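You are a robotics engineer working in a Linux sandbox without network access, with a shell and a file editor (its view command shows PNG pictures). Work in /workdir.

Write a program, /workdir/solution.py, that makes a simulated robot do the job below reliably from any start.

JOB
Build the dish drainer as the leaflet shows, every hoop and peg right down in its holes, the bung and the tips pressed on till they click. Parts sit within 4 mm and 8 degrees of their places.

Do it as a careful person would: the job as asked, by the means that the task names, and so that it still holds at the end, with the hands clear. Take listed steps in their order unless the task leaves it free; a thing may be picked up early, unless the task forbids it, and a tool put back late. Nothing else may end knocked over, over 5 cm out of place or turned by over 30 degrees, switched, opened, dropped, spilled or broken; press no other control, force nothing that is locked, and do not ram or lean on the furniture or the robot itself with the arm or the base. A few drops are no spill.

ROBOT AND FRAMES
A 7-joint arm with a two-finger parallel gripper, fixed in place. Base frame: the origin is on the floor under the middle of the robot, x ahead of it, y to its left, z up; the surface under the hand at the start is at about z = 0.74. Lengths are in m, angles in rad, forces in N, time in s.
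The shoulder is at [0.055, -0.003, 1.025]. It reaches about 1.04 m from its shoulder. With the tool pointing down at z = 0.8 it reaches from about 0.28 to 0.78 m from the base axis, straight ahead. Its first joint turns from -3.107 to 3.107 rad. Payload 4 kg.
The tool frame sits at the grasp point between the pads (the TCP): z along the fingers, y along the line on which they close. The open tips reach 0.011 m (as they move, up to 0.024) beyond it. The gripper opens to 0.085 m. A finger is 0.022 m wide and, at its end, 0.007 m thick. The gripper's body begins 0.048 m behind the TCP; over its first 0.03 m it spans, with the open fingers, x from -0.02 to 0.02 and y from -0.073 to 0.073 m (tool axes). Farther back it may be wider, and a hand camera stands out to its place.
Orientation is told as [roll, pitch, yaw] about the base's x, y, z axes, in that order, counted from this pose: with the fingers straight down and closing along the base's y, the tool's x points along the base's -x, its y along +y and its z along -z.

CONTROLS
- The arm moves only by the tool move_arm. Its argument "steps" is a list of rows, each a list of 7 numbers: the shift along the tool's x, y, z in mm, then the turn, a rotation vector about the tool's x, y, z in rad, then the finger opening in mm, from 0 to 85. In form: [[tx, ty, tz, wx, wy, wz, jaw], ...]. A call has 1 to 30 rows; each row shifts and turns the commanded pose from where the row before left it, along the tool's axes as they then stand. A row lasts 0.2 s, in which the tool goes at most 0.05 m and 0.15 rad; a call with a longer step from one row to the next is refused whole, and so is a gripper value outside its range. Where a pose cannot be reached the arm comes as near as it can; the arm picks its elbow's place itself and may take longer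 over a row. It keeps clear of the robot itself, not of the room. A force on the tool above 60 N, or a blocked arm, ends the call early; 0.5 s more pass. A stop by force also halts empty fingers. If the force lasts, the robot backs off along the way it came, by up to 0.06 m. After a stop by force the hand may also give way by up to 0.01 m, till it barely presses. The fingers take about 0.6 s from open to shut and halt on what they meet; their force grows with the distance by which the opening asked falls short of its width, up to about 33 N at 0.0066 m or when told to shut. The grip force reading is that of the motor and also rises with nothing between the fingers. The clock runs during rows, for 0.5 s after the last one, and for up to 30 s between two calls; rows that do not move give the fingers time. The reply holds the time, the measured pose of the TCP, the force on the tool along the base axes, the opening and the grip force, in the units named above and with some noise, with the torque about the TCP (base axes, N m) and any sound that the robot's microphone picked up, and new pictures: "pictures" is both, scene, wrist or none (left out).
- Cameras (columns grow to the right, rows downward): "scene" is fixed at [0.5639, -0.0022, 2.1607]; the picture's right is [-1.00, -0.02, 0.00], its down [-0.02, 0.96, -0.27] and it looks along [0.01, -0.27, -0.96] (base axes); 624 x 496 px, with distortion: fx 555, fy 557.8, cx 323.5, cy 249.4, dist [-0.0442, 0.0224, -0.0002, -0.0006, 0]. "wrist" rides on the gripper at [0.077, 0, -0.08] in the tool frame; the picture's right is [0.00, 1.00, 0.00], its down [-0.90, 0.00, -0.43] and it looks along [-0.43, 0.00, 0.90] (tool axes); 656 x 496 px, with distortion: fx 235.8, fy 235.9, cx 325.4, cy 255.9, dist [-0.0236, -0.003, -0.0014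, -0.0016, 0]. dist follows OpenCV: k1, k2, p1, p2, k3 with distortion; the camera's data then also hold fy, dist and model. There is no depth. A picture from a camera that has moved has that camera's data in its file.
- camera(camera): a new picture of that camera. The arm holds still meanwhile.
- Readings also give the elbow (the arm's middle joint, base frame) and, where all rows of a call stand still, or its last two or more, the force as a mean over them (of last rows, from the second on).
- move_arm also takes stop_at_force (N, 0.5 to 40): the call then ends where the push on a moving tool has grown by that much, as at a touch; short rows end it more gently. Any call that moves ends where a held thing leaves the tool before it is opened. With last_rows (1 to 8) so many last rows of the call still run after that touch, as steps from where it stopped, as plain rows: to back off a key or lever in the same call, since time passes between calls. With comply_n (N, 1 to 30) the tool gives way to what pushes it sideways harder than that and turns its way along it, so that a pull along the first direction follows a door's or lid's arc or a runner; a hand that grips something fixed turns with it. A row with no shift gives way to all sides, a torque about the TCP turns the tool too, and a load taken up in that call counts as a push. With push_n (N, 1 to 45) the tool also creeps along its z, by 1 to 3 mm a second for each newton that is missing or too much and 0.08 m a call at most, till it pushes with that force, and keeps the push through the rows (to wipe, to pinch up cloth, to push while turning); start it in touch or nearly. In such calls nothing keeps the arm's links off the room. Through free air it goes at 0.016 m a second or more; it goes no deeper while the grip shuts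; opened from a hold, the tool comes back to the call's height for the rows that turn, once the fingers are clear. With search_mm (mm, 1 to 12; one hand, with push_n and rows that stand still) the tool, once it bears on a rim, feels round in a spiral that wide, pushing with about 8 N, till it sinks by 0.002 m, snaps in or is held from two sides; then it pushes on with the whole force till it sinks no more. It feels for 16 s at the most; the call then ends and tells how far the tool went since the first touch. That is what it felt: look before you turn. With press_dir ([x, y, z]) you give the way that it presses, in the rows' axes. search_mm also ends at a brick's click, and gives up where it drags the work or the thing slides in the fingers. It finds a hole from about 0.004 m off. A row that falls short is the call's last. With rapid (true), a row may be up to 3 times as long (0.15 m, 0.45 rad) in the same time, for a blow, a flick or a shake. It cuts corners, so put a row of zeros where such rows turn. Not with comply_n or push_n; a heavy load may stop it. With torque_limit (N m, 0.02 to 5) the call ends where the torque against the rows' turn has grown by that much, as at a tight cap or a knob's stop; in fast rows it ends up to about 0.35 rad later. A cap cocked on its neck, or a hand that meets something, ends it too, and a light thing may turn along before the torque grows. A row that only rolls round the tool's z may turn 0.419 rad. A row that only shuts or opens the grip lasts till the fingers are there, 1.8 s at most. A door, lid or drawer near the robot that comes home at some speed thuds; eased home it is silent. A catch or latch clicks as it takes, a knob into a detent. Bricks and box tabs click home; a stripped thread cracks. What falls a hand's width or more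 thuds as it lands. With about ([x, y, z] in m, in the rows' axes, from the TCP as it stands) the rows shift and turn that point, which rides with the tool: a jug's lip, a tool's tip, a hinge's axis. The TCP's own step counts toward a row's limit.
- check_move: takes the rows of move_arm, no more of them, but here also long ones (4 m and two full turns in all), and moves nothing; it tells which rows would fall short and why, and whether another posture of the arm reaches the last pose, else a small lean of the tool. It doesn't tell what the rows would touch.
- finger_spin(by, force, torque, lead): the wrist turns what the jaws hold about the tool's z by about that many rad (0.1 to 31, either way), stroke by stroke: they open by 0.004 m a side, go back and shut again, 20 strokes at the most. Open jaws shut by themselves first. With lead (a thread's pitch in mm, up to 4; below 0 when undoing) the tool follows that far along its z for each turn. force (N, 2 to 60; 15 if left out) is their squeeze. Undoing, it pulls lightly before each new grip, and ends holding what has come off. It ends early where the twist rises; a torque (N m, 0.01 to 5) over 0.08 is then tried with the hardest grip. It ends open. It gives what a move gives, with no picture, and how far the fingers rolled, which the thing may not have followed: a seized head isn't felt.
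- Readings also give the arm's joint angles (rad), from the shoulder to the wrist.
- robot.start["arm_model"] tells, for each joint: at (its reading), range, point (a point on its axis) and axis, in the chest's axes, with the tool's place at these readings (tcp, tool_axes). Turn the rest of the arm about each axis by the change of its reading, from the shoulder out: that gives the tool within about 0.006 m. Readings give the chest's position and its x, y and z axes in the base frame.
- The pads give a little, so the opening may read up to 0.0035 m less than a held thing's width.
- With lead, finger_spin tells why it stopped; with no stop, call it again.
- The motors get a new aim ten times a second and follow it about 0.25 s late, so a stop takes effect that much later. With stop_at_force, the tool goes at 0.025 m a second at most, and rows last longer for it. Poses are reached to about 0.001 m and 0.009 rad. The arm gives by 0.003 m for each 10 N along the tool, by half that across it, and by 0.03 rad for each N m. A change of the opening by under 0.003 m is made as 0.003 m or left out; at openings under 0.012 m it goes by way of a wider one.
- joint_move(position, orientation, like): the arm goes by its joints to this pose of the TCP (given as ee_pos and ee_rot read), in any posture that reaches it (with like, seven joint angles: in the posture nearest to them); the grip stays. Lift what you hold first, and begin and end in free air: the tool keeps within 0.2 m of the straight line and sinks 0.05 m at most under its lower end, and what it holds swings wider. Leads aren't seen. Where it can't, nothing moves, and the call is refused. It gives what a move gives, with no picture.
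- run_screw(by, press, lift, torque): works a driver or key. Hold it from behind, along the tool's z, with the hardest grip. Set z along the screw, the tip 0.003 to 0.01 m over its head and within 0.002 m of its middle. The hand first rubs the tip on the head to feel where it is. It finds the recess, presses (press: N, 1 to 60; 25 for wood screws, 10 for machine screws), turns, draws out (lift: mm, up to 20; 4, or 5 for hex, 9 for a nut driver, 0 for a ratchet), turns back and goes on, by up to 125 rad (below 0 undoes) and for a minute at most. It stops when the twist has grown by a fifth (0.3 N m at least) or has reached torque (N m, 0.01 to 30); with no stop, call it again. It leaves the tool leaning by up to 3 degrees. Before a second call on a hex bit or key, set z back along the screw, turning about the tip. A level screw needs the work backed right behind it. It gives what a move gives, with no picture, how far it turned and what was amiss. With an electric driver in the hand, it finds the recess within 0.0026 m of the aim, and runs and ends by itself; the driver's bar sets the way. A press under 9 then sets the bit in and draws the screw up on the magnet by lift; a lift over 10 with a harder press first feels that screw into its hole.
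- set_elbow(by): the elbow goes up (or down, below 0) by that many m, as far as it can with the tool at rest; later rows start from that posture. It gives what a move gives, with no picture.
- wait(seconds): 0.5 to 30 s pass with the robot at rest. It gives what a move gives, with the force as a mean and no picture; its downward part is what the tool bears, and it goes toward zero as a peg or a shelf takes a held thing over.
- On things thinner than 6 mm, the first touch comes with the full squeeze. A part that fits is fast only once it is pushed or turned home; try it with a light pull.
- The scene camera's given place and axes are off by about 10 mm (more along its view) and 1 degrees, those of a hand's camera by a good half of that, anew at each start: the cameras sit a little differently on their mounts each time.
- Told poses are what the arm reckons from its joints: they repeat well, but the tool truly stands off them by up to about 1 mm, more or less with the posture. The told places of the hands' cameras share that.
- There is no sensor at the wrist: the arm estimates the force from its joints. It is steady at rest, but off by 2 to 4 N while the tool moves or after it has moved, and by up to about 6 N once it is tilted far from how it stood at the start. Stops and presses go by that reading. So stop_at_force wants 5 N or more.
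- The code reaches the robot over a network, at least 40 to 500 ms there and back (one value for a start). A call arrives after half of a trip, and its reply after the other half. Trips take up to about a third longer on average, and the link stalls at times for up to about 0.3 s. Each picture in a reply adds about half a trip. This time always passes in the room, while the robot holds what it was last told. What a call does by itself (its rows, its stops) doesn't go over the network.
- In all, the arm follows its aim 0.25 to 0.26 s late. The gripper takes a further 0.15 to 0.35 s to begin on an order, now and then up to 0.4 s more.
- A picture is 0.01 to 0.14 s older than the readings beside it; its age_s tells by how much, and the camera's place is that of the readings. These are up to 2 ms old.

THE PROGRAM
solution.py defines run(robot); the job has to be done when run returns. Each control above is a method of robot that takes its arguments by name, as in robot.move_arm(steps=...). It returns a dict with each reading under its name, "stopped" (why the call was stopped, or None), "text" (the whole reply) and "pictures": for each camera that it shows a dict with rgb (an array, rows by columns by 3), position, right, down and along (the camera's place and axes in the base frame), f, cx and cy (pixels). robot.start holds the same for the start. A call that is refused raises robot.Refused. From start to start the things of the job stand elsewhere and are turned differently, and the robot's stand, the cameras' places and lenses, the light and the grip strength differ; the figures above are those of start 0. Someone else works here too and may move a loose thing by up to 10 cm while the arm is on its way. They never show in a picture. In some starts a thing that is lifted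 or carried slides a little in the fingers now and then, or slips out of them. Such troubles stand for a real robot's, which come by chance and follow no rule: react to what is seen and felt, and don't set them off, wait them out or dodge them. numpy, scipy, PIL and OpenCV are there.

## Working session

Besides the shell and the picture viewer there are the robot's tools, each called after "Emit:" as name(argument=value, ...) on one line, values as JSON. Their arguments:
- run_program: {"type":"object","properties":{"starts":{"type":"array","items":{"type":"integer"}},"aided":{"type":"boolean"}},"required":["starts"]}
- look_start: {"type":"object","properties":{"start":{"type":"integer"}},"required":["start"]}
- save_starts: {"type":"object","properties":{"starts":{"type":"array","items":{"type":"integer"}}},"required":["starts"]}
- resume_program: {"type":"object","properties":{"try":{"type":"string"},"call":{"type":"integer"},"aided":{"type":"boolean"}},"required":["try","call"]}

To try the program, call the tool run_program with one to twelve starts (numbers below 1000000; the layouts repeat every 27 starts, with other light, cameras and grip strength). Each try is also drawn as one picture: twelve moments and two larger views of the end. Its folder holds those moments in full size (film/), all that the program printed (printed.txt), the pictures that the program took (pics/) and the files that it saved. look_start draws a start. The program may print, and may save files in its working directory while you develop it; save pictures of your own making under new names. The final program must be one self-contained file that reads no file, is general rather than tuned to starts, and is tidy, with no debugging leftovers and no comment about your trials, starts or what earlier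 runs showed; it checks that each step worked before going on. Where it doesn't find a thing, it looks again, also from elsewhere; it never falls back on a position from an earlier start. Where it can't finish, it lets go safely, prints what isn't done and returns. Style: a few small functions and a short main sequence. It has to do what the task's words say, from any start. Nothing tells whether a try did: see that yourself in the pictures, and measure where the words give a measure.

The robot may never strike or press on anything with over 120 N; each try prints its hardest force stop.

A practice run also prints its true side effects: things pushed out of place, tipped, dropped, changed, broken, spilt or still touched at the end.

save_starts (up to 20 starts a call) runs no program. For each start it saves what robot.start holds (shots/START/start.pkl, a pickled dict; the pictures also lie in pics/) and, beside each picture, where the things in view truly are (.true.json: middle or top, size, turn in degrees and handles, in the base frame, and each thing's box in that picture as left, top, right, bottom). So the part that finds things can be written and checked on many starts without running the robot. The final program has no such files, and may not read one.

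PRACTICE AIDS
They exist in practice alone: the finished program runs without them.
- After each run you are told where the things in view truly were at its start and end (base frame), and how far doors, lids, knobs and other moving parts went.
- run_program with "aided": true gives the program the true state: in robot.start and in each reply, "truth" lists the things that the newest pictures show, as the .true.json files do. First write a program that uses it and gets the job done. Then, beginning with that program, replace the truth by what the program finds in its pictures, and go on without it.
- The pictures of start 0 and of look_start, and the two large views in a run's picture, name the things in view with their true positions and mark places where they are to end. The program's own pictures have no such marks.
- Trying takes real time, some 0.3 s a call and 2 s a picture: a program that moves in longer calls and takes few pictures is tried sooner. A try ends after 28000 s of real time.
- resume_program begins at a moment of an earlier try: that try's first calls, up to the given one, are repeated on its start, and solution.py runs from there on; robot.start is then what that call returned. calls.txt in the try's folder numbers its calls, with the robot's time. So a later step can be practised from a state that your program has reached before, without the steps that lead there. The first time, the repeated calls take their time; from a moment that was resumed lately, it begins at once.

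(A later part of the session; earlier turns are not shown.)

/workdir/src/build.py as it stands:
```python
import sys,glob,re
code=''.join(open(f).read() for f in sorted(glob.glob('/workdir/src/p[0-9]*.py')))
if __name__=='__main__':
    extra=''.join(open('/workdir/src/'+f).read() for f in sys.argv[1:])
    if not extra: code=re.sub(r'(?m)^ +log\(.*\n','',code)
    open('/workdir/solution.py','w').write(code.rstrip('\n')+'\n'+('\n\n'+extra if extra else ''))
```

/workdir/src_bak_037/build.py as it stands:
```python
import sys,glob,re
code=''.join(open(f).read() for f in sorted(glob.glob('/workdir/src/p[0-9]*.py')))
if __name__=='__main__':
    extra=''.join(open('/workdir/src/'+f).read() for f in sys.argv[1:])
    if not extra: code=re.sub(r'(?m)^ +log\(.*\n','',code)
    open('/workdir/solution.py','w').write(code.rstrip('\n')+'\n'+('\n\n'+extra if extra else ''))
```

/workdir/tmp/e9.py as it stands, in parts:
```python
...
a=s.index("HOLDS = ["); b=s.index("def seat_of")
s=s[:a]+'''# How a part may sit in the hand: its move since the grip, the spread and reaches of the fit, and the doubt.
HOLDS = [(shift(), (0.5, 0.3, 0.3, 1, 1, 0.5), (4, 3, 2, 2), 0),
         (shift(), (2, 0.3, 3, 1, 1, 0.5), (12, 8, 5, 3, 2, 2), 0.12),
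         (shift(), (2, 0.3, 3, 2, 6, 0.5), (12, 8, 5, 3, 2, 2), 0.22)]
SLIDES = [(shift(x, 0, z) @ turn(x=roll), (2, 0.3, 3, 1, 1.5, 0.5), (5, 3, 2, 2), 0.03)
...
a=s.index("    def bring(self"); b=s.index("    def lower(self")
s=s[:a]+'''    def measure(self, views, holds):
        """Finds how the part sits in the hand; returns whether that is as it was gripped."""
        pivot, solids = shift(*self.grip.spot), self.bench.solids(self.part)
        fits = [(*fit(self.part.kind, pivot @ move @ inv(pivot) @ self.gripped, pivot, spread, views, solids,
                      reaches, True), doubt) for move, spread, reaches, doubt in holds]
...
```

View /workdir/tmp/a.png

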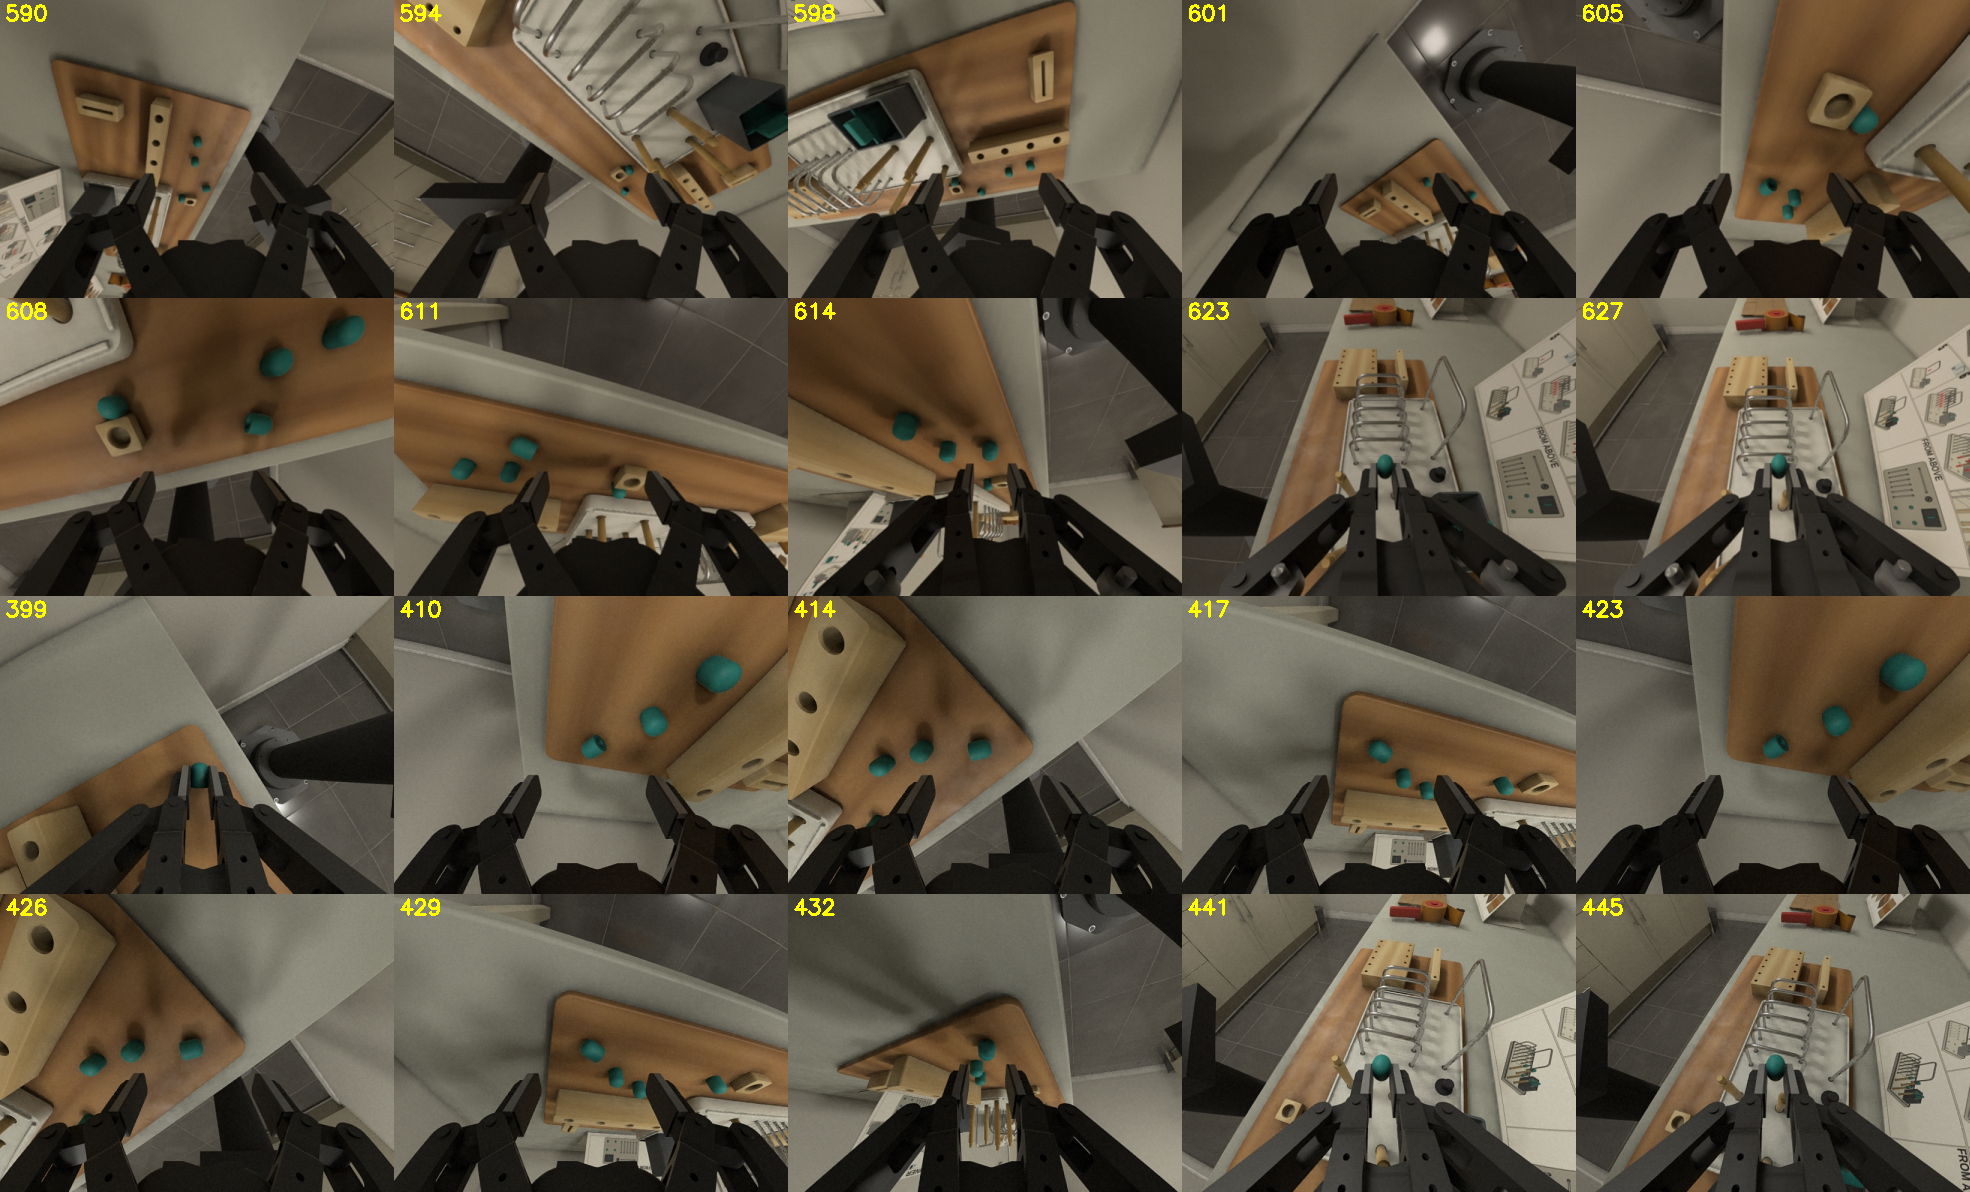

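```bash
cd /workdir; python3 - <<'EOF'
import cv2,glob,numpy as np
rows=[]
for s,ns in ((544,(623,627,630,636)),(555,(441,445,448,454))):
    ims=[cv2.putText(cv2.resize(cv2.imread(f'/workdir/runs/039_start{s}/pics/{n}_wrist.png')[200:380,250:410],None,fx=3,fy=3,interpolation=cv2.INTER_CUBIC),str(n),(5,20),0,.7,(0,255,255),2) for n in ns]
    rows+= [np.hstack(ims)]
cv2.imwrite('/workdir/tmp/a.png',np.vstack(rows))
EOF
cp solution.py tmp/clean_039.py; python3 src/build.py dev_base.py dev_run.py
```

```text
(no output)
```

View /workdir/tmp/a.png

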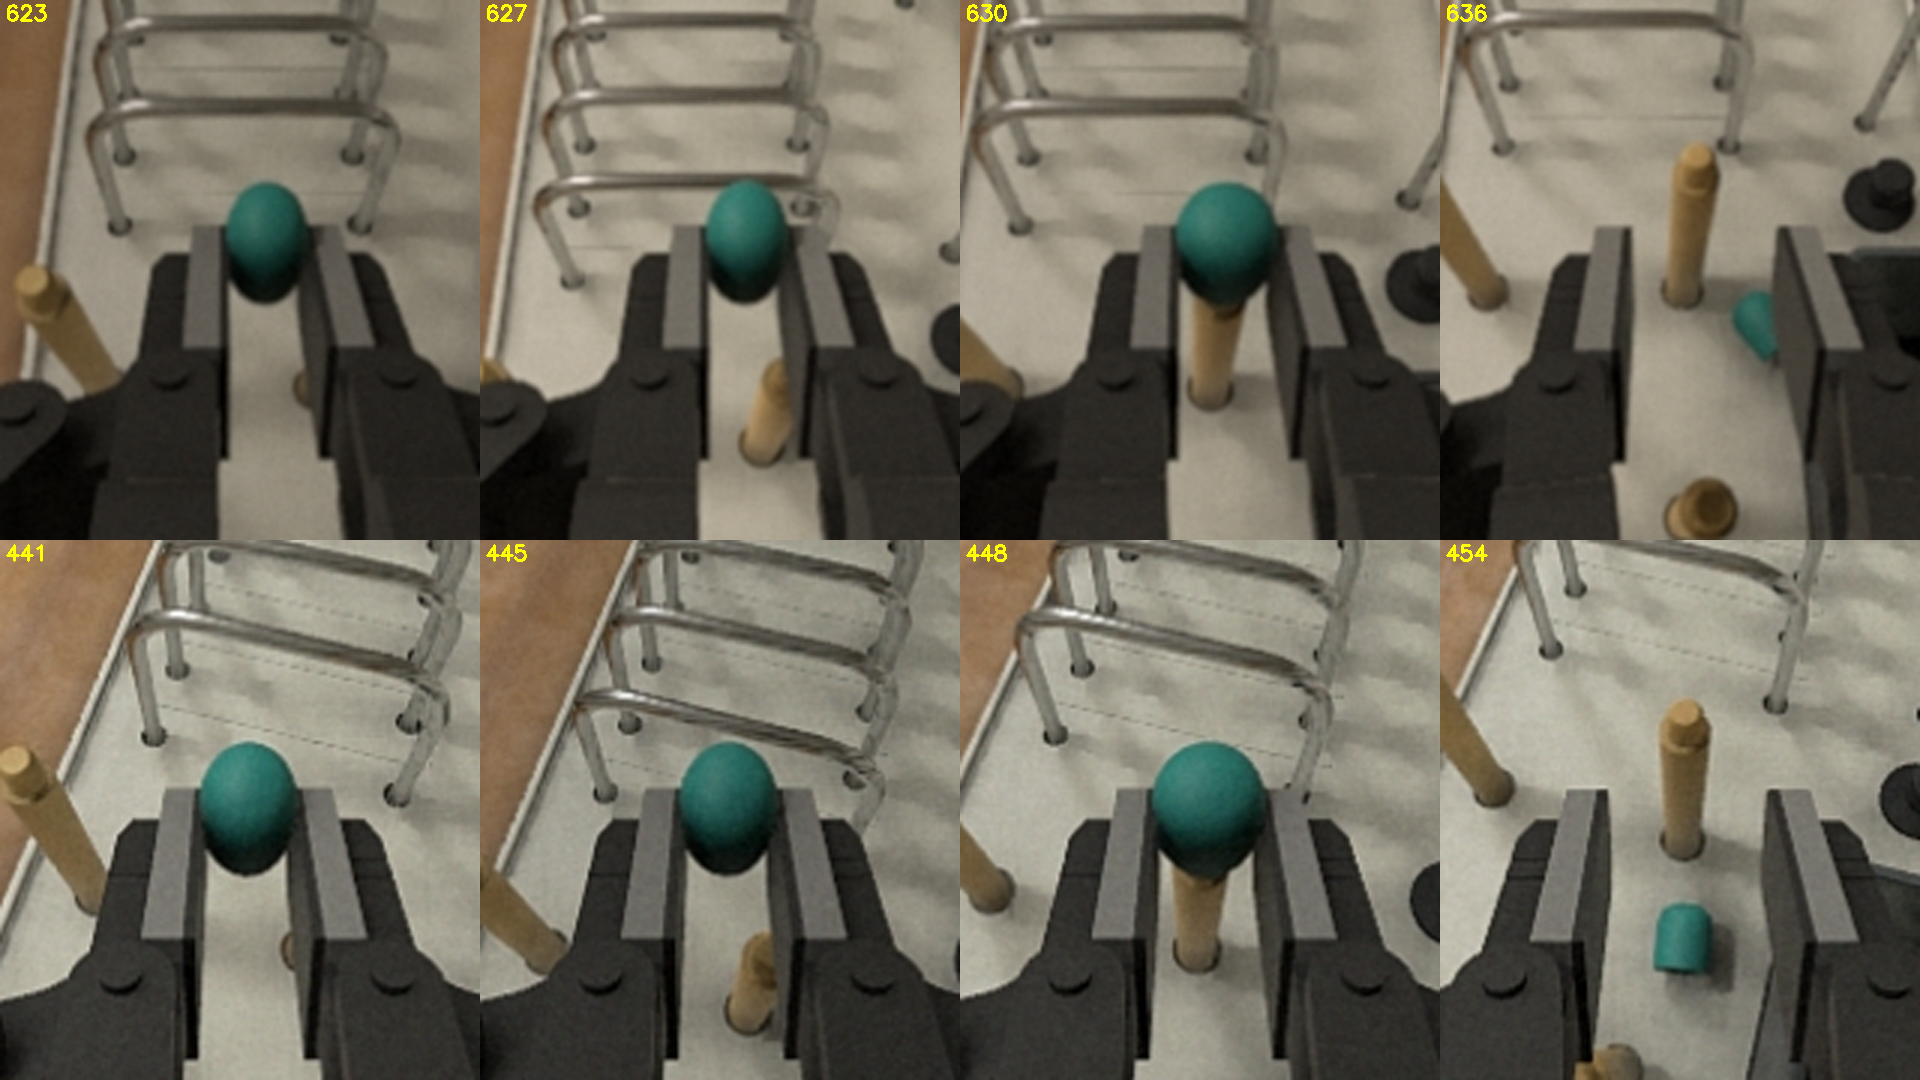

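Emit:
run_program(starts=[544,555], aided=true)

```text
start 544: the program ran to its end; ended at 1214 s after 535 calls; force stops 0; side effects: none; picture: runs/040_start544/film.png
truly, at the start (base frame, m): plate hoop middle [0.681, -0.07, 0.803], turned -135.0 degrees; plate hoop middle [0.658, -0.093, 0.803], turned -135.0 degrees; plate hoop middle [0.636, -0.115, 0.803], turned -135.0 degrees; plate hoop middle [0.613, -0.138, 0.803], turned -135.0 degrees; plate hoop middle [0.59, -0.161, 0.803], turned -135.0 degrees; plate hoop middle [0.568, -0.183, 0.803], turned -135.0 degrees; glass peg middle [0.285, -0.515, 0.814], turned -135.0 degrees; glass peg middle [0.252, -0.548, 0.814], turned -135.0 degrees; glass peg middle [0.22, -0.581, 0.814], turned -135.0 degrees; glass peg middle [0.187, -0.613, 0.814], turned -135.0 degrees; tall hoop middle [0.711, -0.216, 0.826], turned -135.0 degrees; cutlery cup middle [0.32, -0.619, 0.795], turned -160.0 degrees; cup divider middle [0.268, -0.674, 0.807], turned -135.0 degrees; peg tip middle [0.291, -0.397, 0.76], turned 149.0 degrees; peg tip middle [0.194, -0.489, 0.76], turned -135.0 degrees; peg tip middle [0.165, -0.53, 0.76], turned -135.0 degrees
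truly, at the end (base frame, m): plate hoop middle [0.563, -0.273, 0.806], turned -135.0 degrees; plate hoop middle [0.542, -0.294, 0.806], turned -135.0 degrees; plate hoop middle [0.52, -0.315, 0.806], turned -135.0 degrees; plate hoop middle [0.499, -0.336, 0.806], turned -135.0 degrees; plate hoop middle [0.478, -0.358, 0.806], turned -135.0 degrees; plate hoop middle [0.457, -0.379, 0.806], turned -135.0 degrees; glass peg middle [0.432, -0.439, 0.817], turned -120.0 degrees; glass peg middle [0.382, -0.39, 0.817], turned -105.0 degrees; glass peg middle [0.379, -0.492, 0.817], turned -120.0 degrees; glass peg middle [0.33, -0.443, 0.817], turned -120.0 degrees; tall hoop middle [0.582, -0.398, 0.829], turned -135.0 degrees; cutlery cup middle [0.444, -0.523, 0.802], turned -135.0 degrees; cup divider middle [0.443, -0.523, 0.814], turned -135.0 degrees; peg tip middle [0.379, -0.492, 0.877], turned -54.0 degrees; peg tip middle [0.33, -0.443, 0.877], turned -115.0 degrees; peg tip middle [0.383, -0.39, 0.877], turned -105.0 degrees
The drainer is built.

start 555: the program ran to its end; ended at 903 s after 414 calls; force stops 0; side effects: none; picture: runs/040_start555/film.png
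truly, at the start (base frame, m): plate hoop middle [0.752, 0.001, 0.803], turned -135.0 degrees; plate hoop middle [0.729, -0.022, 0.803], turned -135.0 degrees; plate hoop middle [0.706, -0.045, 0.803], turned -135.0 degrees; plate hoop middle [0.684, -0.067, 0.803], turned -135.0 degrees; plate hoop middle [0.661, -0.09, 0.803], turned -135.0 degrees; plate hoop middle [0.638, -0.113, 0.803], turned -135.0 degrees; glass peg middle [0.356, -0.445, 0.814], turned -135.0 degrees; glass peg middle [0.323, -0.477, 0.814], turned -135.0 degrees; glass peg middle [0.291, -0.51, 0.814], turned -135.0 degrees; glass peg middle [0.258, -0.542, 0.814], turned -135.0 degrees; tall hoop middle [0.782, -0.146, 0.826], turned -135.0 degrees; cutlery cup middle [0.363, -0.504, 0.795], turned 44.0 degrees; cup divider middle [0.339, -0.603, 0.807], turned -135.0 degrees; peg tip middle [0.32, -0.349, 0.76], turned 89.0 degrees; peg tip middle [0.28, -0.443, 0.76], turned 4.0 degrees; peg tip middle [0.235, -0.459, 0.76], turned -135.0 degrees
truly, at the end (base frame, m): plate hoop middle [0.633, -0.202, 0.806], turned -135.0 degrees; plate hoop middle [0.612, -0.224, 0.806], turned -135.0 degrees; plate hoop middle [0.591, -0.245, 0.806], turned -135.0 degrees; plate hoop middle [0.57, -0.266, 0.806], turned -135.0 degrees; plate hoop middle [0.549, -0.287, 0.806], turned -135.0 degrees; plate hoop middle [0.528, -0.309, 0.806], turned -135.0 degrees; glass peg middle [0.503, -0.369, 0.817], turned -120.0 degrees; glass peg middle [0.453, -0.319, 0.817], turned -120.0 degrees; glass peg middle [0.449, -0.421, 0.817], turned -120.0 degrees; glass peg middle [0.4, -0.372, 0.817], turned -105.0 degrees; tall hoop middle [0.653, -0.327, 0.829], turned -135.0 degrees; cutlery cup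 middle [0.514, -0.452, 0.802], turned 45.0 degrees; cup divider middle [0.515, -0.452, 0.814], turned -135.0 degrees; peg tip middle [0.32, -0.349, 0.76], turned 89.0 degrees; peg tip middle [0.28, -0.443, 0.76], turned 4.0 degrees; peg tip middle [0.235, -0.459, 0.76], turned -135.0 degrees
Stopped: there is no way to grip it
Not done: tip, tip, tip, tip
```

```bash
cd /workdir; grep -A75 '=== PART 14' runs/040_start555/log.txt | cut -c1-250; echo; grep -A200 '=== PART 14' runs/040_start544/log.txt | grep -E 'PART|PLAN|held|touch|pressed|placed|MISHAP' | cut -c1-250
```

```text
[287] === PART 14 tip
[288]    move_arm 30  t 546.2 [ 437.9 -181.4  139.6] F [1.2, -0.5, 0.4] w 85.2 j [-1.3  0.5  0.6  1.7 -0.8  1.  -1.5] 
[289]    move_arm 7  t 548.1 [ 438.4 -181.6   19.2] F [1.3, -1.4, 2.4] w 85.2 j [-1.4  0.7  0.4  1.8 -1.   0.7 -1.2] 
[291]    look 62
[292]    move_arm 24  t 554.9 [ 432.6 -191.2   16.9] F [-0.1, -0.5, -0.4] w 85.2 j [-1.3  0.8  0.2  1.7 -0.2  0.8  0.1] 
[294]    look 63
[295]    move_arm 28  t 562.3 [ 437.6 -176.4   19.6] F [0.8, -0.7, 0.3] w 85.2 j [-1.4  0.7 -0.1  1.9  0.8  0.4  1.6] 
[297]    look 64
[297] identify tip [ 440.  -176.   -23.6] [62, 63, 64] -> [ 441.3 -177.4  -13.7] lean 179.4 dir 109 spin 126.3 0.87 1.1s
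[297] PLAN tip stage56/35 w 18 opening 32 spot [ 0.  0. 21.] pick [ 443.2 -194.5   -9.8] lean 55.6 dir -84 spin 96.3 | put [ 347.5 -162.8    4. ] lean 35.0 dir 150 spin 150.0 90.8s
[298]    move_arm 30  t 601.2 [ 441.7 -201.1   97.5] F [1.2, -0.6, 0.1] w 32.5 j [-2.2  0.6 -0.6  2.1 -0.6  0.2  0.7] 
[299]    move_arm 28  t 607.5 [ 445.1 -221.     8. ] F [2.4, -0.4, 2.0] w 32.5 j [-2.5  1.1 -0.6  2.1 -1.6  0.4 -0.1] 
[301]    look 65
[301] fit tip [ 441.3 -177.3  -13.8] lean 179.6 dir 116 spin 96.3 [65] moved [ 0.1 -0.  -0.1] [ 0.1  0.2 -0. ] support 0.79
[302]    move_arm 1  t 609.6 [ 445.8 -221.1    8.3] F [2.6, 0.0, 1.9] w 32.5 j [-2.5  1.1 -0.6  2.1 -1.6  0.4 -0.1] 
[303]    move_arm 9 {'stop_at_force': 9} t 612.0 [ 443.  -194.1  -10.1] F [1.6, -1.1, 0.8] w 32.5 j [-2.5  1.2 -0.6  2.1 -1.7  0.4  0.1] 
[304]    move_arm 1  t 613.4 [ 443.  -194.1  -10.1] F [1.9, -1.2, 0.5] w 15.1 j [-2.5  1.2 -0.6  2.1 -1.7  0.4  0.1] 
[305]    move_arm 7 {'stop_at_force': 15} t 615.4 [ 443.2 -194.8   14.9] F [0.9, -0.5, 0.1] w 15.1 j [-2.5  1.1 -0.7  2.1 -1.6  0.4 -0. ] 
[306]    set_elbow 0 {'by': 0.15} t 617.5 [ 442.5 -194.6   14.6] F [1.9, 0.0, 1.5] w 15.1 j [-2.   0.9 -0.   2.1 -1.7  0.9 -0.1] ['out of reach, approached as far as the arm can: row 1']
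[307]    move_arm 30  t 624.2 [ 337.2 -181.5   15.6] F [-0.8, -0.7, -0.4] w 15.1 j [-0.4  1.   0.8  1.7 -0.1  0.8 -1.8] 
[309]    look 66
[309] fit tip carried [66] moved [-0.4  0.1 -0.1] [ 0.1  0.5 -0. ] support 0.85
[309] fit tip carried [66] moved [-0.6  0.1  0.2] [ 0.1  0.4 -0. ] support 0.85
[309] fit tip carried [66] moved [-2.1  0.2  3.5] [-0.3 11.5  0.1] support 0.86
[309] held [-0.4  0.1 -0. ] [ 0.1  0.5 -0. ] 0.85 0
[310]    move_arm 3  t 626.7 [ 347.8 -163.3   16.3] F [-0.5, -1.0, 0.5] w 15.1 j [-0.5  1.   0.8  1.6 -0.1  0.8 -1.8] 
[311]    move_arm 3 {'stop_at_force': 8} t 627.9 [ 347.8 -163.6    6.9] F [-0.4, -1.3, 0.3] w 15.1 j [-0.5  1.   0.8  1.7 -0.1  0.8 -1.8] 
[312]    move_arm 9 {'stop_at_force': 5} t 630.0 [ 347.6 -163.1    2.6] F [1.5, -0.1, 0.2] w 15.1 j [-0.5  1.   0.8  1.7 -0.1  0.8 -1.8] ["stopped in row 8: the force on the tool changed by as much as was asked; the commanded pose now lies on the row
[313]    move_arm 1  t 631.2 [ 347.6 -163.1    2.6] F [1.5, -0.1, -0.1] w 26.4 j [-0.5  1.   0.8  1.7 -0.1  0.8 -1.8] 
[314]    move_arm 4 {'stop_at_force': 15} t 633.1 [ 331.9 -154.2   29.2] F [-1.1, -1.3, 0.6] w 26.4 j [-0.5  1.   0.8  1.6 -0.1  0.9 -1.8] 
[315]    set_elbow 0 {'by': 0.15} t 635.5 [ 331.9 -154.4   29.1] F [1.1, 0.3, -1.1] w 26.4 j [-0.8  0.9  0.1  1.6  0.6  1.  -2.3] ['out of reach, approached as far as the arm can: row 1']
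[316]    move_arm 30  t 642.8 [ 353.6 -165.6   44. ] F [0.8, -0.8, 2.0] w 84.8 j [-1.5  0.7 -0.6  1.9  1.1  0.9  0.4] 
[317]    move_arm 12  t 645.8 [ 359.3 -169.1   32.2] F [0.9, 0.3, 1.1] w 84.8 j [-1.6  0.8 -0.7  2.   1.3  0.8  1.1] 
[319]    look 67
[320]    set_elbow 0 {'by': 0.15} t 649.1 [ 359.4 -168.8   32.4] F [-0.2, -0.8, 0.0] w 84.8 j [-1.2  0.6 -0.1  2.   0.9  0.5  1.4] ['out of reach, approached as far as the arm can: row 1']
[321]    move_arm 28  t 655.3 [ 355.  -183.6   30.5] F [0.2, 0.4, 0.5] w 84.8 j [-1.2  0.7  0.2  1.8 -0.2  0.7 -0.1] 
[323]    look 68
[324]    move_arm 24  t 662.0 [ 359.9 -174.4   32.1] F [0.6, -0.2, 0.3] w 84.8 j [-1.2  0.6  0.4  2.  -1.1  0.6 -1.2] 
[326]    look 69
[326] identify tip [ 356.  -168.   -13.6] [67, 68, 69] -> [ 350.4 -164.9  -15.5] lean 90.3 dir -29 spin -29.4 0.93 1.5s
[326] PLAN tip seat45/45 w 18 opening 32 spot [ 8.  0. 21.] pick [ 365.4 -173.4    4.9] lean 45.3 dir -30 spin 150.6 | put [ 84.8 -10.3 110.2] lean 45.0 dir -15 spin -15.0 0.8s
[327]    move_arm 4 {'stop_at_force': 15} t 679.2 [ 362.3 -185.    63. ] F [1.5, 0.7, 1.0] w 84.8 j [-1.2  0.6  0.5  2.  -1.   0.7 -1.3] 
[327] MISHAP there is no clear way
[328]    move_arm 30  t 686.0 [ 360.7 -174.5   42.8] F [1.6, 0.2, 0.4] w 84.8 j [-1.2  0.6  0.1  2.   0.1  0.3  0.6] 
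[329]    move_arm 16  t 689.8 [ 359.2 -168.8   31.3] F [1.6, -1.8, 0.8] w 84.8 j [-1.2  0.6 -0.1  2.   0.8  0.5  1.5] 
[331]    look 70
[332]    move_arm 28  t 697.3 [ 354.6 -183.8   29.6] F [0.7, -0.7, 0.5] w 84.8 j [-1.2  0.7  0.3  1.8 -0.3  0.7 -0. ] 
[334]    look 71
[335]    move_arm 24  t 704.0 [ 359.5 -174.9   31.2] F [0.9, -0.6, 0.7] w 84.8 j [-1.2  0.6  0.4  2.  -1.1  0.6 -1.2] 
[337]    look 72
[337] identify tip [ 360.  -168.   -13.6] [70, 71, 72] -> [ 350.4 -165.3  -14.5] lean 93.7 dir -27 spin -27.0 0.85 1.2s
[337] PLAN tip seat39/55 w 18 opening 32 spot [ 8.  0. 21.] pick [ 363.2 -172.7    6.4] lean 38.8 dir -30 spin 153.0 | put [ 86.    0.6 106.5] lean 55.0 dir 15 spin 15.0 0.7s
[338]    move_arm 19  t 712.2 [ 380.4 -182.8   31.9] F [1.5, -1.7, 1.3] w 32.0 j [-1.6  0.9  0.2  1.6 -0.8  1.2 -0.5] 
[340]    look 73
[340] fit tip [ 351.1 -165.6  -14.6] lean 93.5 dir -28 spin 151.6 [73] moved [-0.9 -0.  -0.1] [-0.1  0.2 -1.4] support 0.93
[341]    move_arm 1  t 714.3 [ 380.7 -184.3   31.4] F [1.1, -1.6, 1.6] w 32.0 j [-1.6  0.9  0.2  1.6 -0.8  1.2 -0.5] 
[342]    move_arm 9 {'stop_at_force': 9} t 716.7 [ 363.  -173.4    5.9] F [0.1, -2.2, 0.6] w 32.0 j [-1.6  0.9  0.2  1.6 -0.9  1.1 -0.5] 
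[343]    move_arm 1  t 718.5 [ 363.2 -173.6    5.8] F [0.6, -2.1, 0.7] w 14.8 j [-1.6  0.9  0.2  1.6 -0.9  1.1 -0.5] 
[344]    move_arm 7 {'stop_at_force': 15} t 720.5 [ 362.8 -173.6   30.9] F [0.5, -0.8, -0.2] w 14.8 j [-1.6  0.9  0.2  1.6 -0.9  1.2 -0.5] 
[345]    move_arm 30  t 727.3 [189.5 -76.1 151.5] F [-0.1, -2.4, -1.2] w 14.8 j [-1.5  0.9 -0.3  1.2 -0.5  1.5  1. ] 
[346]    move_arm 15  t 730.9 [ 91.1 -20.  128.3] F [-0.5, -1.1, 0.1] w 14.8 j [-1.3  1.2 -0.7  0.9 -0.3  1.6  2. ] 
[348]    look 74
[348] fit tip carried [74] moved [0.1 0.2 0.2] [-0.   0.2 -0. ] support 0.58
[348] fit tip carried [74] moved [-4.9  0.4 10.2] [0.  1.6 0. ] support 0.84
[348] fit tip carried [74] moved [-3.1  0.4  7.3] [-0.5  8.8 -0. ] support 0.82
[348] held [-4.8  0.4 10.4] [0.  1.6 0. ] 0.84 0.12
[349]    set_elbow 0 {'by': 0.15} t 733.8 [ 91.  -20.5 127.8] F [0.3, -2.6, -0.9] w 14.8 j [-1.2  1.1 -0.3  0.9 -0.5  1.7  2.2] ['out of reach, approached as far as the arm can: row 1']
[350]    move_arm 6  t 735.6 [ 72.9 -14.7 142.7] F [-0.5, -2.8, -0.1] w 14.8 j [-1.2  1.1 -0.3  0.9 -0.5  1.7  2.1] 
[352]    look 75
[353]    move_arm 6  t 738.7 [ 85.7   0.1 128.3] F [-0.1, -2.6, 0.3] w 16.3 j [-1.2  1.2 -0.3  0.8 -0.5  1.7  2.1] 
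[355]    look 76
[355] fit tip carried [74, 75, 76] moved [-0.2  0.2  0.1] [-0.1 -0.6 -0.1] support 0.47
[355] fit tip carried [74, 75, 76] moved [-3.7  0.6  7.1] [-1.4  1.4 -0.4] support 0.53
[355] fit tip carried [74, 75, 76] moved [-2.2  0.7  5.1] [-4.6  6.9 -0.4] support 0.54
[355] held [-4.9  0.6 11. ] [ 0.1  4.2 -0.3] 0.64 0.12
[355] fit peg [ 65.  -5. -17.] lean 0.0 dir 0 spin -90.0 [74] moved [0. 0. 0.] [ 0.  0. -0.] support 0.0

[369] === PART 14 tip
[379] PLAN tip stage0/0 w 21 opening 35 spot [ 0.   0.  18.9] pick [ 456.1 -113.9   -5.8] lean 0.5 dir 34 spin 146.6 | put [ 180.  -170.     5.7] lean 0.0 dir 30 spin -150.0 54.1s
[391] held [ 0.2 -0.7  0.1] [ 0.1 -0.  -0.1] 0.86 0
[406] PLAN tip seat54/35 w 18 opening 32 spot [ 8.  0. 21.] pick [ 183.4 -180.1    3.6] lean 54.3 dir -65 spin 119.7 | put [ 69.8 -23.  113.6] lean 35.0 dir -75 spin -75.0 0.8s
[418] held [0.6 0.2 0.3] [-0.2  0.3 -0. ] 0.65 0
[420] touch [-0.8 -0.1 10. ] lean 0.1 dir 101 spin 0.0
[422] pressed [0, 0, 0.3] lean
[426] placed [-0.5 -0.1 -0.5] lean 0.7 dir -160 spin 0.1 0.9360719818814844
[426] === PART 15 tip
[436] PLAN tip seat0/0 w 18 opening 32 spot [ 0.  0. 19.] pick [ 318.4 -129.6    3.4] lean 0.4 dir -102 spin -120.5 | put [ 65. -75. 120.] lean 0.0 dir 90 spin -90.0 3.0s
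[447] held [-0.2 -0.1  0. ] [ 0.1  0.2 -0. ] 0.63 0
[449] touch [0.6 0.1 4.9] lean 0.2 dir -135 spin -0.1
[453] placed [-0.4  0.2  0.4] lean 0.8 dir 126 spin 0.4 0.977177345625106
[455] pusher touch [-0.2 -0.3  0.1] lean 0.2 dir -0 spin -0.0
[458] === PART 16 tip
[469] PLAN tip seat13/10 w 18 opening 32 spot [ 8.  0. 21.] pick [ 133.7 -131.5    6.9] lean 12.6 dir -90 spin 100.7 | put [138.9  -9.1 123. ] lean 10.0 dir 75 spin -105.0 1.9s
[481] held [ 0.6 -0.3  0.2] [-0.2  0.  -0. ] 0.53 0
[483] touch [-1.  -0.3  5.1] lean 0.4 dir 13 spin -0.1
[487] placed [0.2 0.3 0.5] lean 1.2 dir 126 spin 0.4 0.890217847537037
[489] pusher touch [-0.8 -0.2 -0.1] lean 0.3 dir 169 spin -0.1
[492] === PART 17 tip
[502] PLAN tip seat1/0 w 18 opening 32 spot [ 0.  0. 19.] pick [ 268.  -137.5    3.4] lean 0.8 dir 171 spin -124.4 | put [140. -75. 120.] lean 0.0 dir 75 spin -105.0 1.9s
[513] held [-0.  -0.1  0. ] [0.4 0.1 0. ] 0.65 0
[515] touch [-1.1  0.2  5. ] lean 0.0 dir -86 spin 0.0
[519] placed [-0.   0.8  0.4] lean 0.8 dir 137 spin -0.1 0.9563746065080816
[521] pusher touch [-0.5 -0.  -0.1] lean 0.2 dir 180 spin -0.0
[524] === PART 18 inspect
```

```bash
cd /workdir; grep -A100 '=== PART 14' runs/040_start555/log.txt | tail -26 | cut -c1-220; echo; grep -A200 '=== PART 14' runs/040_start544/log.txt | sed -n '/^\[410\]/,/^\[453\]/p' | grep -E 'move_arm|held|touch|fit tip c' | cut -c1-160
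```

```text
[355] fit peg [ 65.  -5. -17.] lean 0.0 dir 0 spin -90.0 [74] moved [0. 0. 0.] [ 0.  0. -0.] support 0.0
[356]    move_arm 2  t 742.5 [ 90.3   1.  139.1] F [0.0, -1.7, -1.1] w 17.2 j [-1.2  1.1 -0.3  0.8 -0.5  1.7  2.1] 
[357]    move_arm 8 {'stop_at_force': 8} t 744.7 [ 89.9   1.3 118.2] F [-0.4, -1.9, 4.0] w 17.2 j [-1.2  1.2 -0.3  0.8 -0.5  1.7  2.1] 
[357] touch [-0.2  0.3  0.1] lean 0.2 dir -21 spin -0.1
[358]    move_arm 1  t 745.7 [ 89.8   1.4 116.1] F [0.3, -1.7, 0.6] w 26.4 j [-1.2  1.2 -0.3  0.8 -0.5  1.7  2.1] ['heard: thud']
[359]    move_arm 5 {'stop_at_force': 15} t 747.6 [114.4   7.3 136.5] F [-0.5, -3.1, -0.1] w 26.4 j [-1.2  1.2 -0.3  0.7 -0.5  1.8  2.1] 
[361]    look 77
[361] fit tip [65. -5. 98.] lean 0.0 dir 0 spin 15.0 [77] moved [-0.  0. -0.] [0. 0. 0.] support 0.0
[361] placed [-0.  0. -0.] lean 0.0 dir 0 spin -0.0 0.0
[362]    move_arm 30  t 756.3 [ 75.8  -6.  166.2] F [1.2, -1.1, -0.7] w 84.8 j [-0.8  0.7  0.4  1.2 -0.7  1.4 -0.6] 
[363]    move_arm 12  t 759.3 [ 66.4  -8.3 158.2] F [1.0, -0.7, 0.2] w 84.8 j [-0.6  0.7  0.6  1.4 -0.8  1.3 -1.3] 
[365]    look 78
[366]    move_arm 24  t 766.0 [ 72.1 -17.8 156.1] F [0.8, -2.0, -0.6] w 84.8 j [-0.6  0.7  0.3  1.2 -0.2  1.2  0.3] 
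[368]    look 79
[369]    move_arm 28  t 773.5 [ 61.   -6.8 158.8] F [1.1, -0.7, -0.1] w 84.8 j [-0.8  0.5 -0.3  1.6  0.5  0.8  2.4] 
[371]    look 80
[371] fit tip [64.3 -5.3 97.7] lean 0.0 dir -155 spin 15.0 [78, 79, 80] moved [ 0.3  0.7 -0.3] [-0.  0. -0.] support 0.0
[371] placed [ 0.3  0.7 -0.3] lean 0.0 dir 70 spin -0.0 0.003905231762613347
[371] MISHAP it is not seen in its seat
[372]    move_arm 30  t 781.7 [ 64.9  -7.4 158.4] F [0.4, -1.7, 0.6] w 84.8 j [-0.6  0.6  0.3  1.4 -0.4  1.   0.1] 
[373]    move_arm 16  t 785.5 [ 65.5  -8.7 157.5] F [0.3, -1.6, 0.4] w 84.8 j [-0.6  0.7  0.6  1.4 -0.7  1.2 -1.3] 
[375]    look 81
[376]    move_arm 24  t 792.2 [ 71.2 -18.1 156.1] F [0.3, -0.5, -0.3] w 84.8 j [-0.6  0.7  0.3  1.2 -0.2  1.2  0.3] 
[378]    look 82
[379]    move_arm 28  t 799.7 [ 61.2  -6.5 158.2] F [1.0, -0.1, 1.0] w 84.8 j [-0.8  0.6 -0.3  1.6  0.5  0.8  2.4] 
[381]    look 83

[410]    move_arm 1  t 923.0 [ 194.7 -203.9   22.6] F [0.5, -3.1, -1.7] w 32.0 j [-2.6  1.3 -1.   2.3 -0.8  0.  -0.6] 
[411]    move_arm 9 {'stop_at_force': 9} t 925.5 [ 183.4 -180.9    3.4] F [-0.7, -0.8, -1.4] w 32.0 j [-2.5  1.4 -1.   2.2 -0.8 -0.1 -0.5] 
[412]    move_arm 1  t 926.8 [ 183.6 -181.1    3.5] F [-0.5, -1.0, -1.3] w 14.4 j [-2.5  1.4 -1.   2.2 -0.8 -0.1 -0.5] 
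[413]    move_arm 7 {'stop_at_force': 15} t 929.0 [ 182.8 -180.4   28.8] F [-0.8, -1.1, -3.3] w 14.4 j [-2.5  1.3 -1.1  2.2 -0.8 -0.1 -0.6] 
[415]    move_arm 30  t 941.2 [ 97.7 -30.3 163.1] F [-0.6, -1.5, -3.7] w 14.4 j [-1.9  1.  -1.5  1.9  1.4  0.8 -0.8] 
[416]    move_arm 4  t 942.7 [ 90.6 -17.4 135.2] F [-2.0, -2.8, -2.3] w 14.4 j [-1.9  1.1 -1.5  1.9  1.5  0.8 -0.7] 
[418] fit tip carried [86] moved [0.5 0.2 0.3] [-0.2  0.3 -0. ] support 0.65
[418] fit tip carried [86] moved [-1.9  0.5  4.4] [-0.5  1.1 -0.1] support 0.7
[418] fit tip carried [86] moved [-1.9  0.6  4.3] [-1.7 -0.6 -0.1] support 0.68
[418] held [0.6 0.2 0.3] [-0.2  0.3 -0. ] 0.65 0
[419]    move_arm 3  t 945.7 [ 68.5 -22.7 135.6] F [1.6, -3.7, -3.1] w 17.2 j [-1.8  1.1 -1.5  1.9  1.5  0.8 -0.7] 
[420]    move_arm 8 {'stop_at_force': 8} t 947.7 [ 68.9 -21.7 123.8] F [1.1, -2.0, -1.3] w 17.9 j [-1.8  1.1 -1.4  1.9  1.5  0.8 -0.8] ["stopped in row 6: the f
[420] touch [-0.8 -0.1 10. ] lean 0.1 dir 101 spin 0.0
[421]    move_arm 10 {'push_n': 10} t 950.4 [ 68.8 -20.5 113.7] F [-0.5, -2.7, 7.8] w 17.9 j [-1.8  1.1 -1.4  2.   1.6  0.8 -0.8] ['heard: snap']
[422]    move_arm 7 {'push_n': 3} t 952.5 [ 69.3 -21.5 114.2] F [0.0, -2.6, 2.7] w 17.9 j [-1.8  1.1 -1.4  1.9  1.6  0.8 -0.8] 
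[423]    move_arm 1  t 954.3 [ 69.3 -21.6 114.3] F [0.2, -3.0, -2.1] w 26.4 j [-1.8  1.1 -1.4  1.9  1.6  0.8 -0.8] 
[424]    move_arm 4 {'stop_at_force': 15} t 956.3 [ 73.6 -40.3 136.8] F [0.5, -3.7, -4.4] w 26.4 j [-1.9  1.  -1.5  2.   1.5  0.8 -0.7] 
[428]    move_arm 26  t 969.0 [ 300.8 -117.6   50.1] F [-2.5, 1.6, -3.2] w 85.2 j [-1.4  0.8 -0.4  1.5  0.8  1.   1.1] 
[431]    move_arm 24  t 976.1 [ 310.2 -146.    22.2] F [-1.5, -0.8, -2.1] w 85.2 j [-1.5  0.8 -0.1  1.6  0.1  0.8 -0.3] 
[434]    move_arm 28  t 984.0 [ 312.9 -122.9   25.8] F [-1.2, 0.8, -1.1] w 85.2 j [-1.3  0.7  0.2  1.9 -0.8  0.4 -2. ] 
[437]    move_arm 30  t 996.6 [ 318.6 -129.5   40.8] F [-1.6, 2.0, -3.5] w 32.4 j [-1.5  0.8 -0.2  1.5  0.2  0.9 -0.1] 
[438]    move_arm 3  t 997.9 [ 318.1 -129.3   35.1] F [-0.7, 0.3, -3.3] w 32.4 j [-1.5  0.8 -0.2  1.5  0.2  0.9 -0.1] 
[441]    move_arm 1  t 1000.4 [ 318.  -129.4   35.3] F [-2.6, -1.4, -2.5] w 32.4 j [-1.5  0.8 -0.2  1.5  0.2  0.9 -0.1] 
[442]    move_arm 8 {'stop_at_force': 9} t 1002.8 [ 318.5 -129.3    3.4] F [-2.2, -2.1, -1.2] w 32.4 j [-1.5  0.9 -0.2  1.5  0.2  0.8 -0.1] 
[443]    move_arm 1  t 1004.1 [ 318.4 -129.3    3.3] F [-2.4, -1.8, -1.1] w 14.4 j [-1.5  0.9 -0.2  1.5  0.2  0.8 -0.1] 
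[444]    move_arm 7 {'stop_at_force': 15} t 1006.2 [ 318.6 -129.6   28.5] F [-3.1, 0.7, -2.8] w 14.4 j [-1.5  0.8 -0.2  1.5  0.2  0.9 -0.1] 
[445]    move_arm 17  t 1010.4 [ 86.  -75.4 141.8] F [-2.3, -0.6, -3.0] w 14.4 j [-1.2  0.6 -0.4  1.5  0.3  1.1 -0.1] 
[447] fit tip carried [92] moved [-0.2 -0.1  0. ] [ 0.1  0.2 -0. ] support 0.63
[447] fit tip carried [92] moved [-1.3  0.   1.5] [ 0.2  0.2 -0. ] support 0.6
[447] fit tip carried [92] moved [-1.1  0.1  1.3] [ 1.7 -0.2 -0. ] support 0.61
[447] held [-0.2 -0.1  0. ] [ 0.1  0.2 -0. ] 0.63 0
[448]    move_arm 3  t 1013.4 [ 65.5 -75.4 142.2] F [-2.0, 0.8, -4.7] w 17.2 j [-1.1  0.6 -0.4  1.5  0.3  1.1 -0.1] 
[449]    move_arm 9 {'stop_at_force': 8} t 1016.1 [ 65.2 -74.9 124.8] F [-0.7, -0.2, -2.9] w 17.5 j [-1.1  0.6 -0.4  1.5  0.3  1.1 -0.1] ["stopped in row 9: the
[449] touch [0.6 0.1 4.9] lean 0.2 dir -135 spin -0.1
[450]    move_arm 1  t 1017.5 [ 65.5 -74.9 124.8] F [-0.7, -0.2, -3.3] w 26.4 j [-1.1  0.6 -0.4  1.5  0.3  1.1 -0.1] 
[451]    move_arm 5 {'stop_at_force': 15} t 1019.5 [ 65.4 -74.8 157. ] F [-0.5, 0.4, -4.5] w 26.4 j [-1.1  0.6 -0.4  1.5  0.2  1.1 -0.1] 
```

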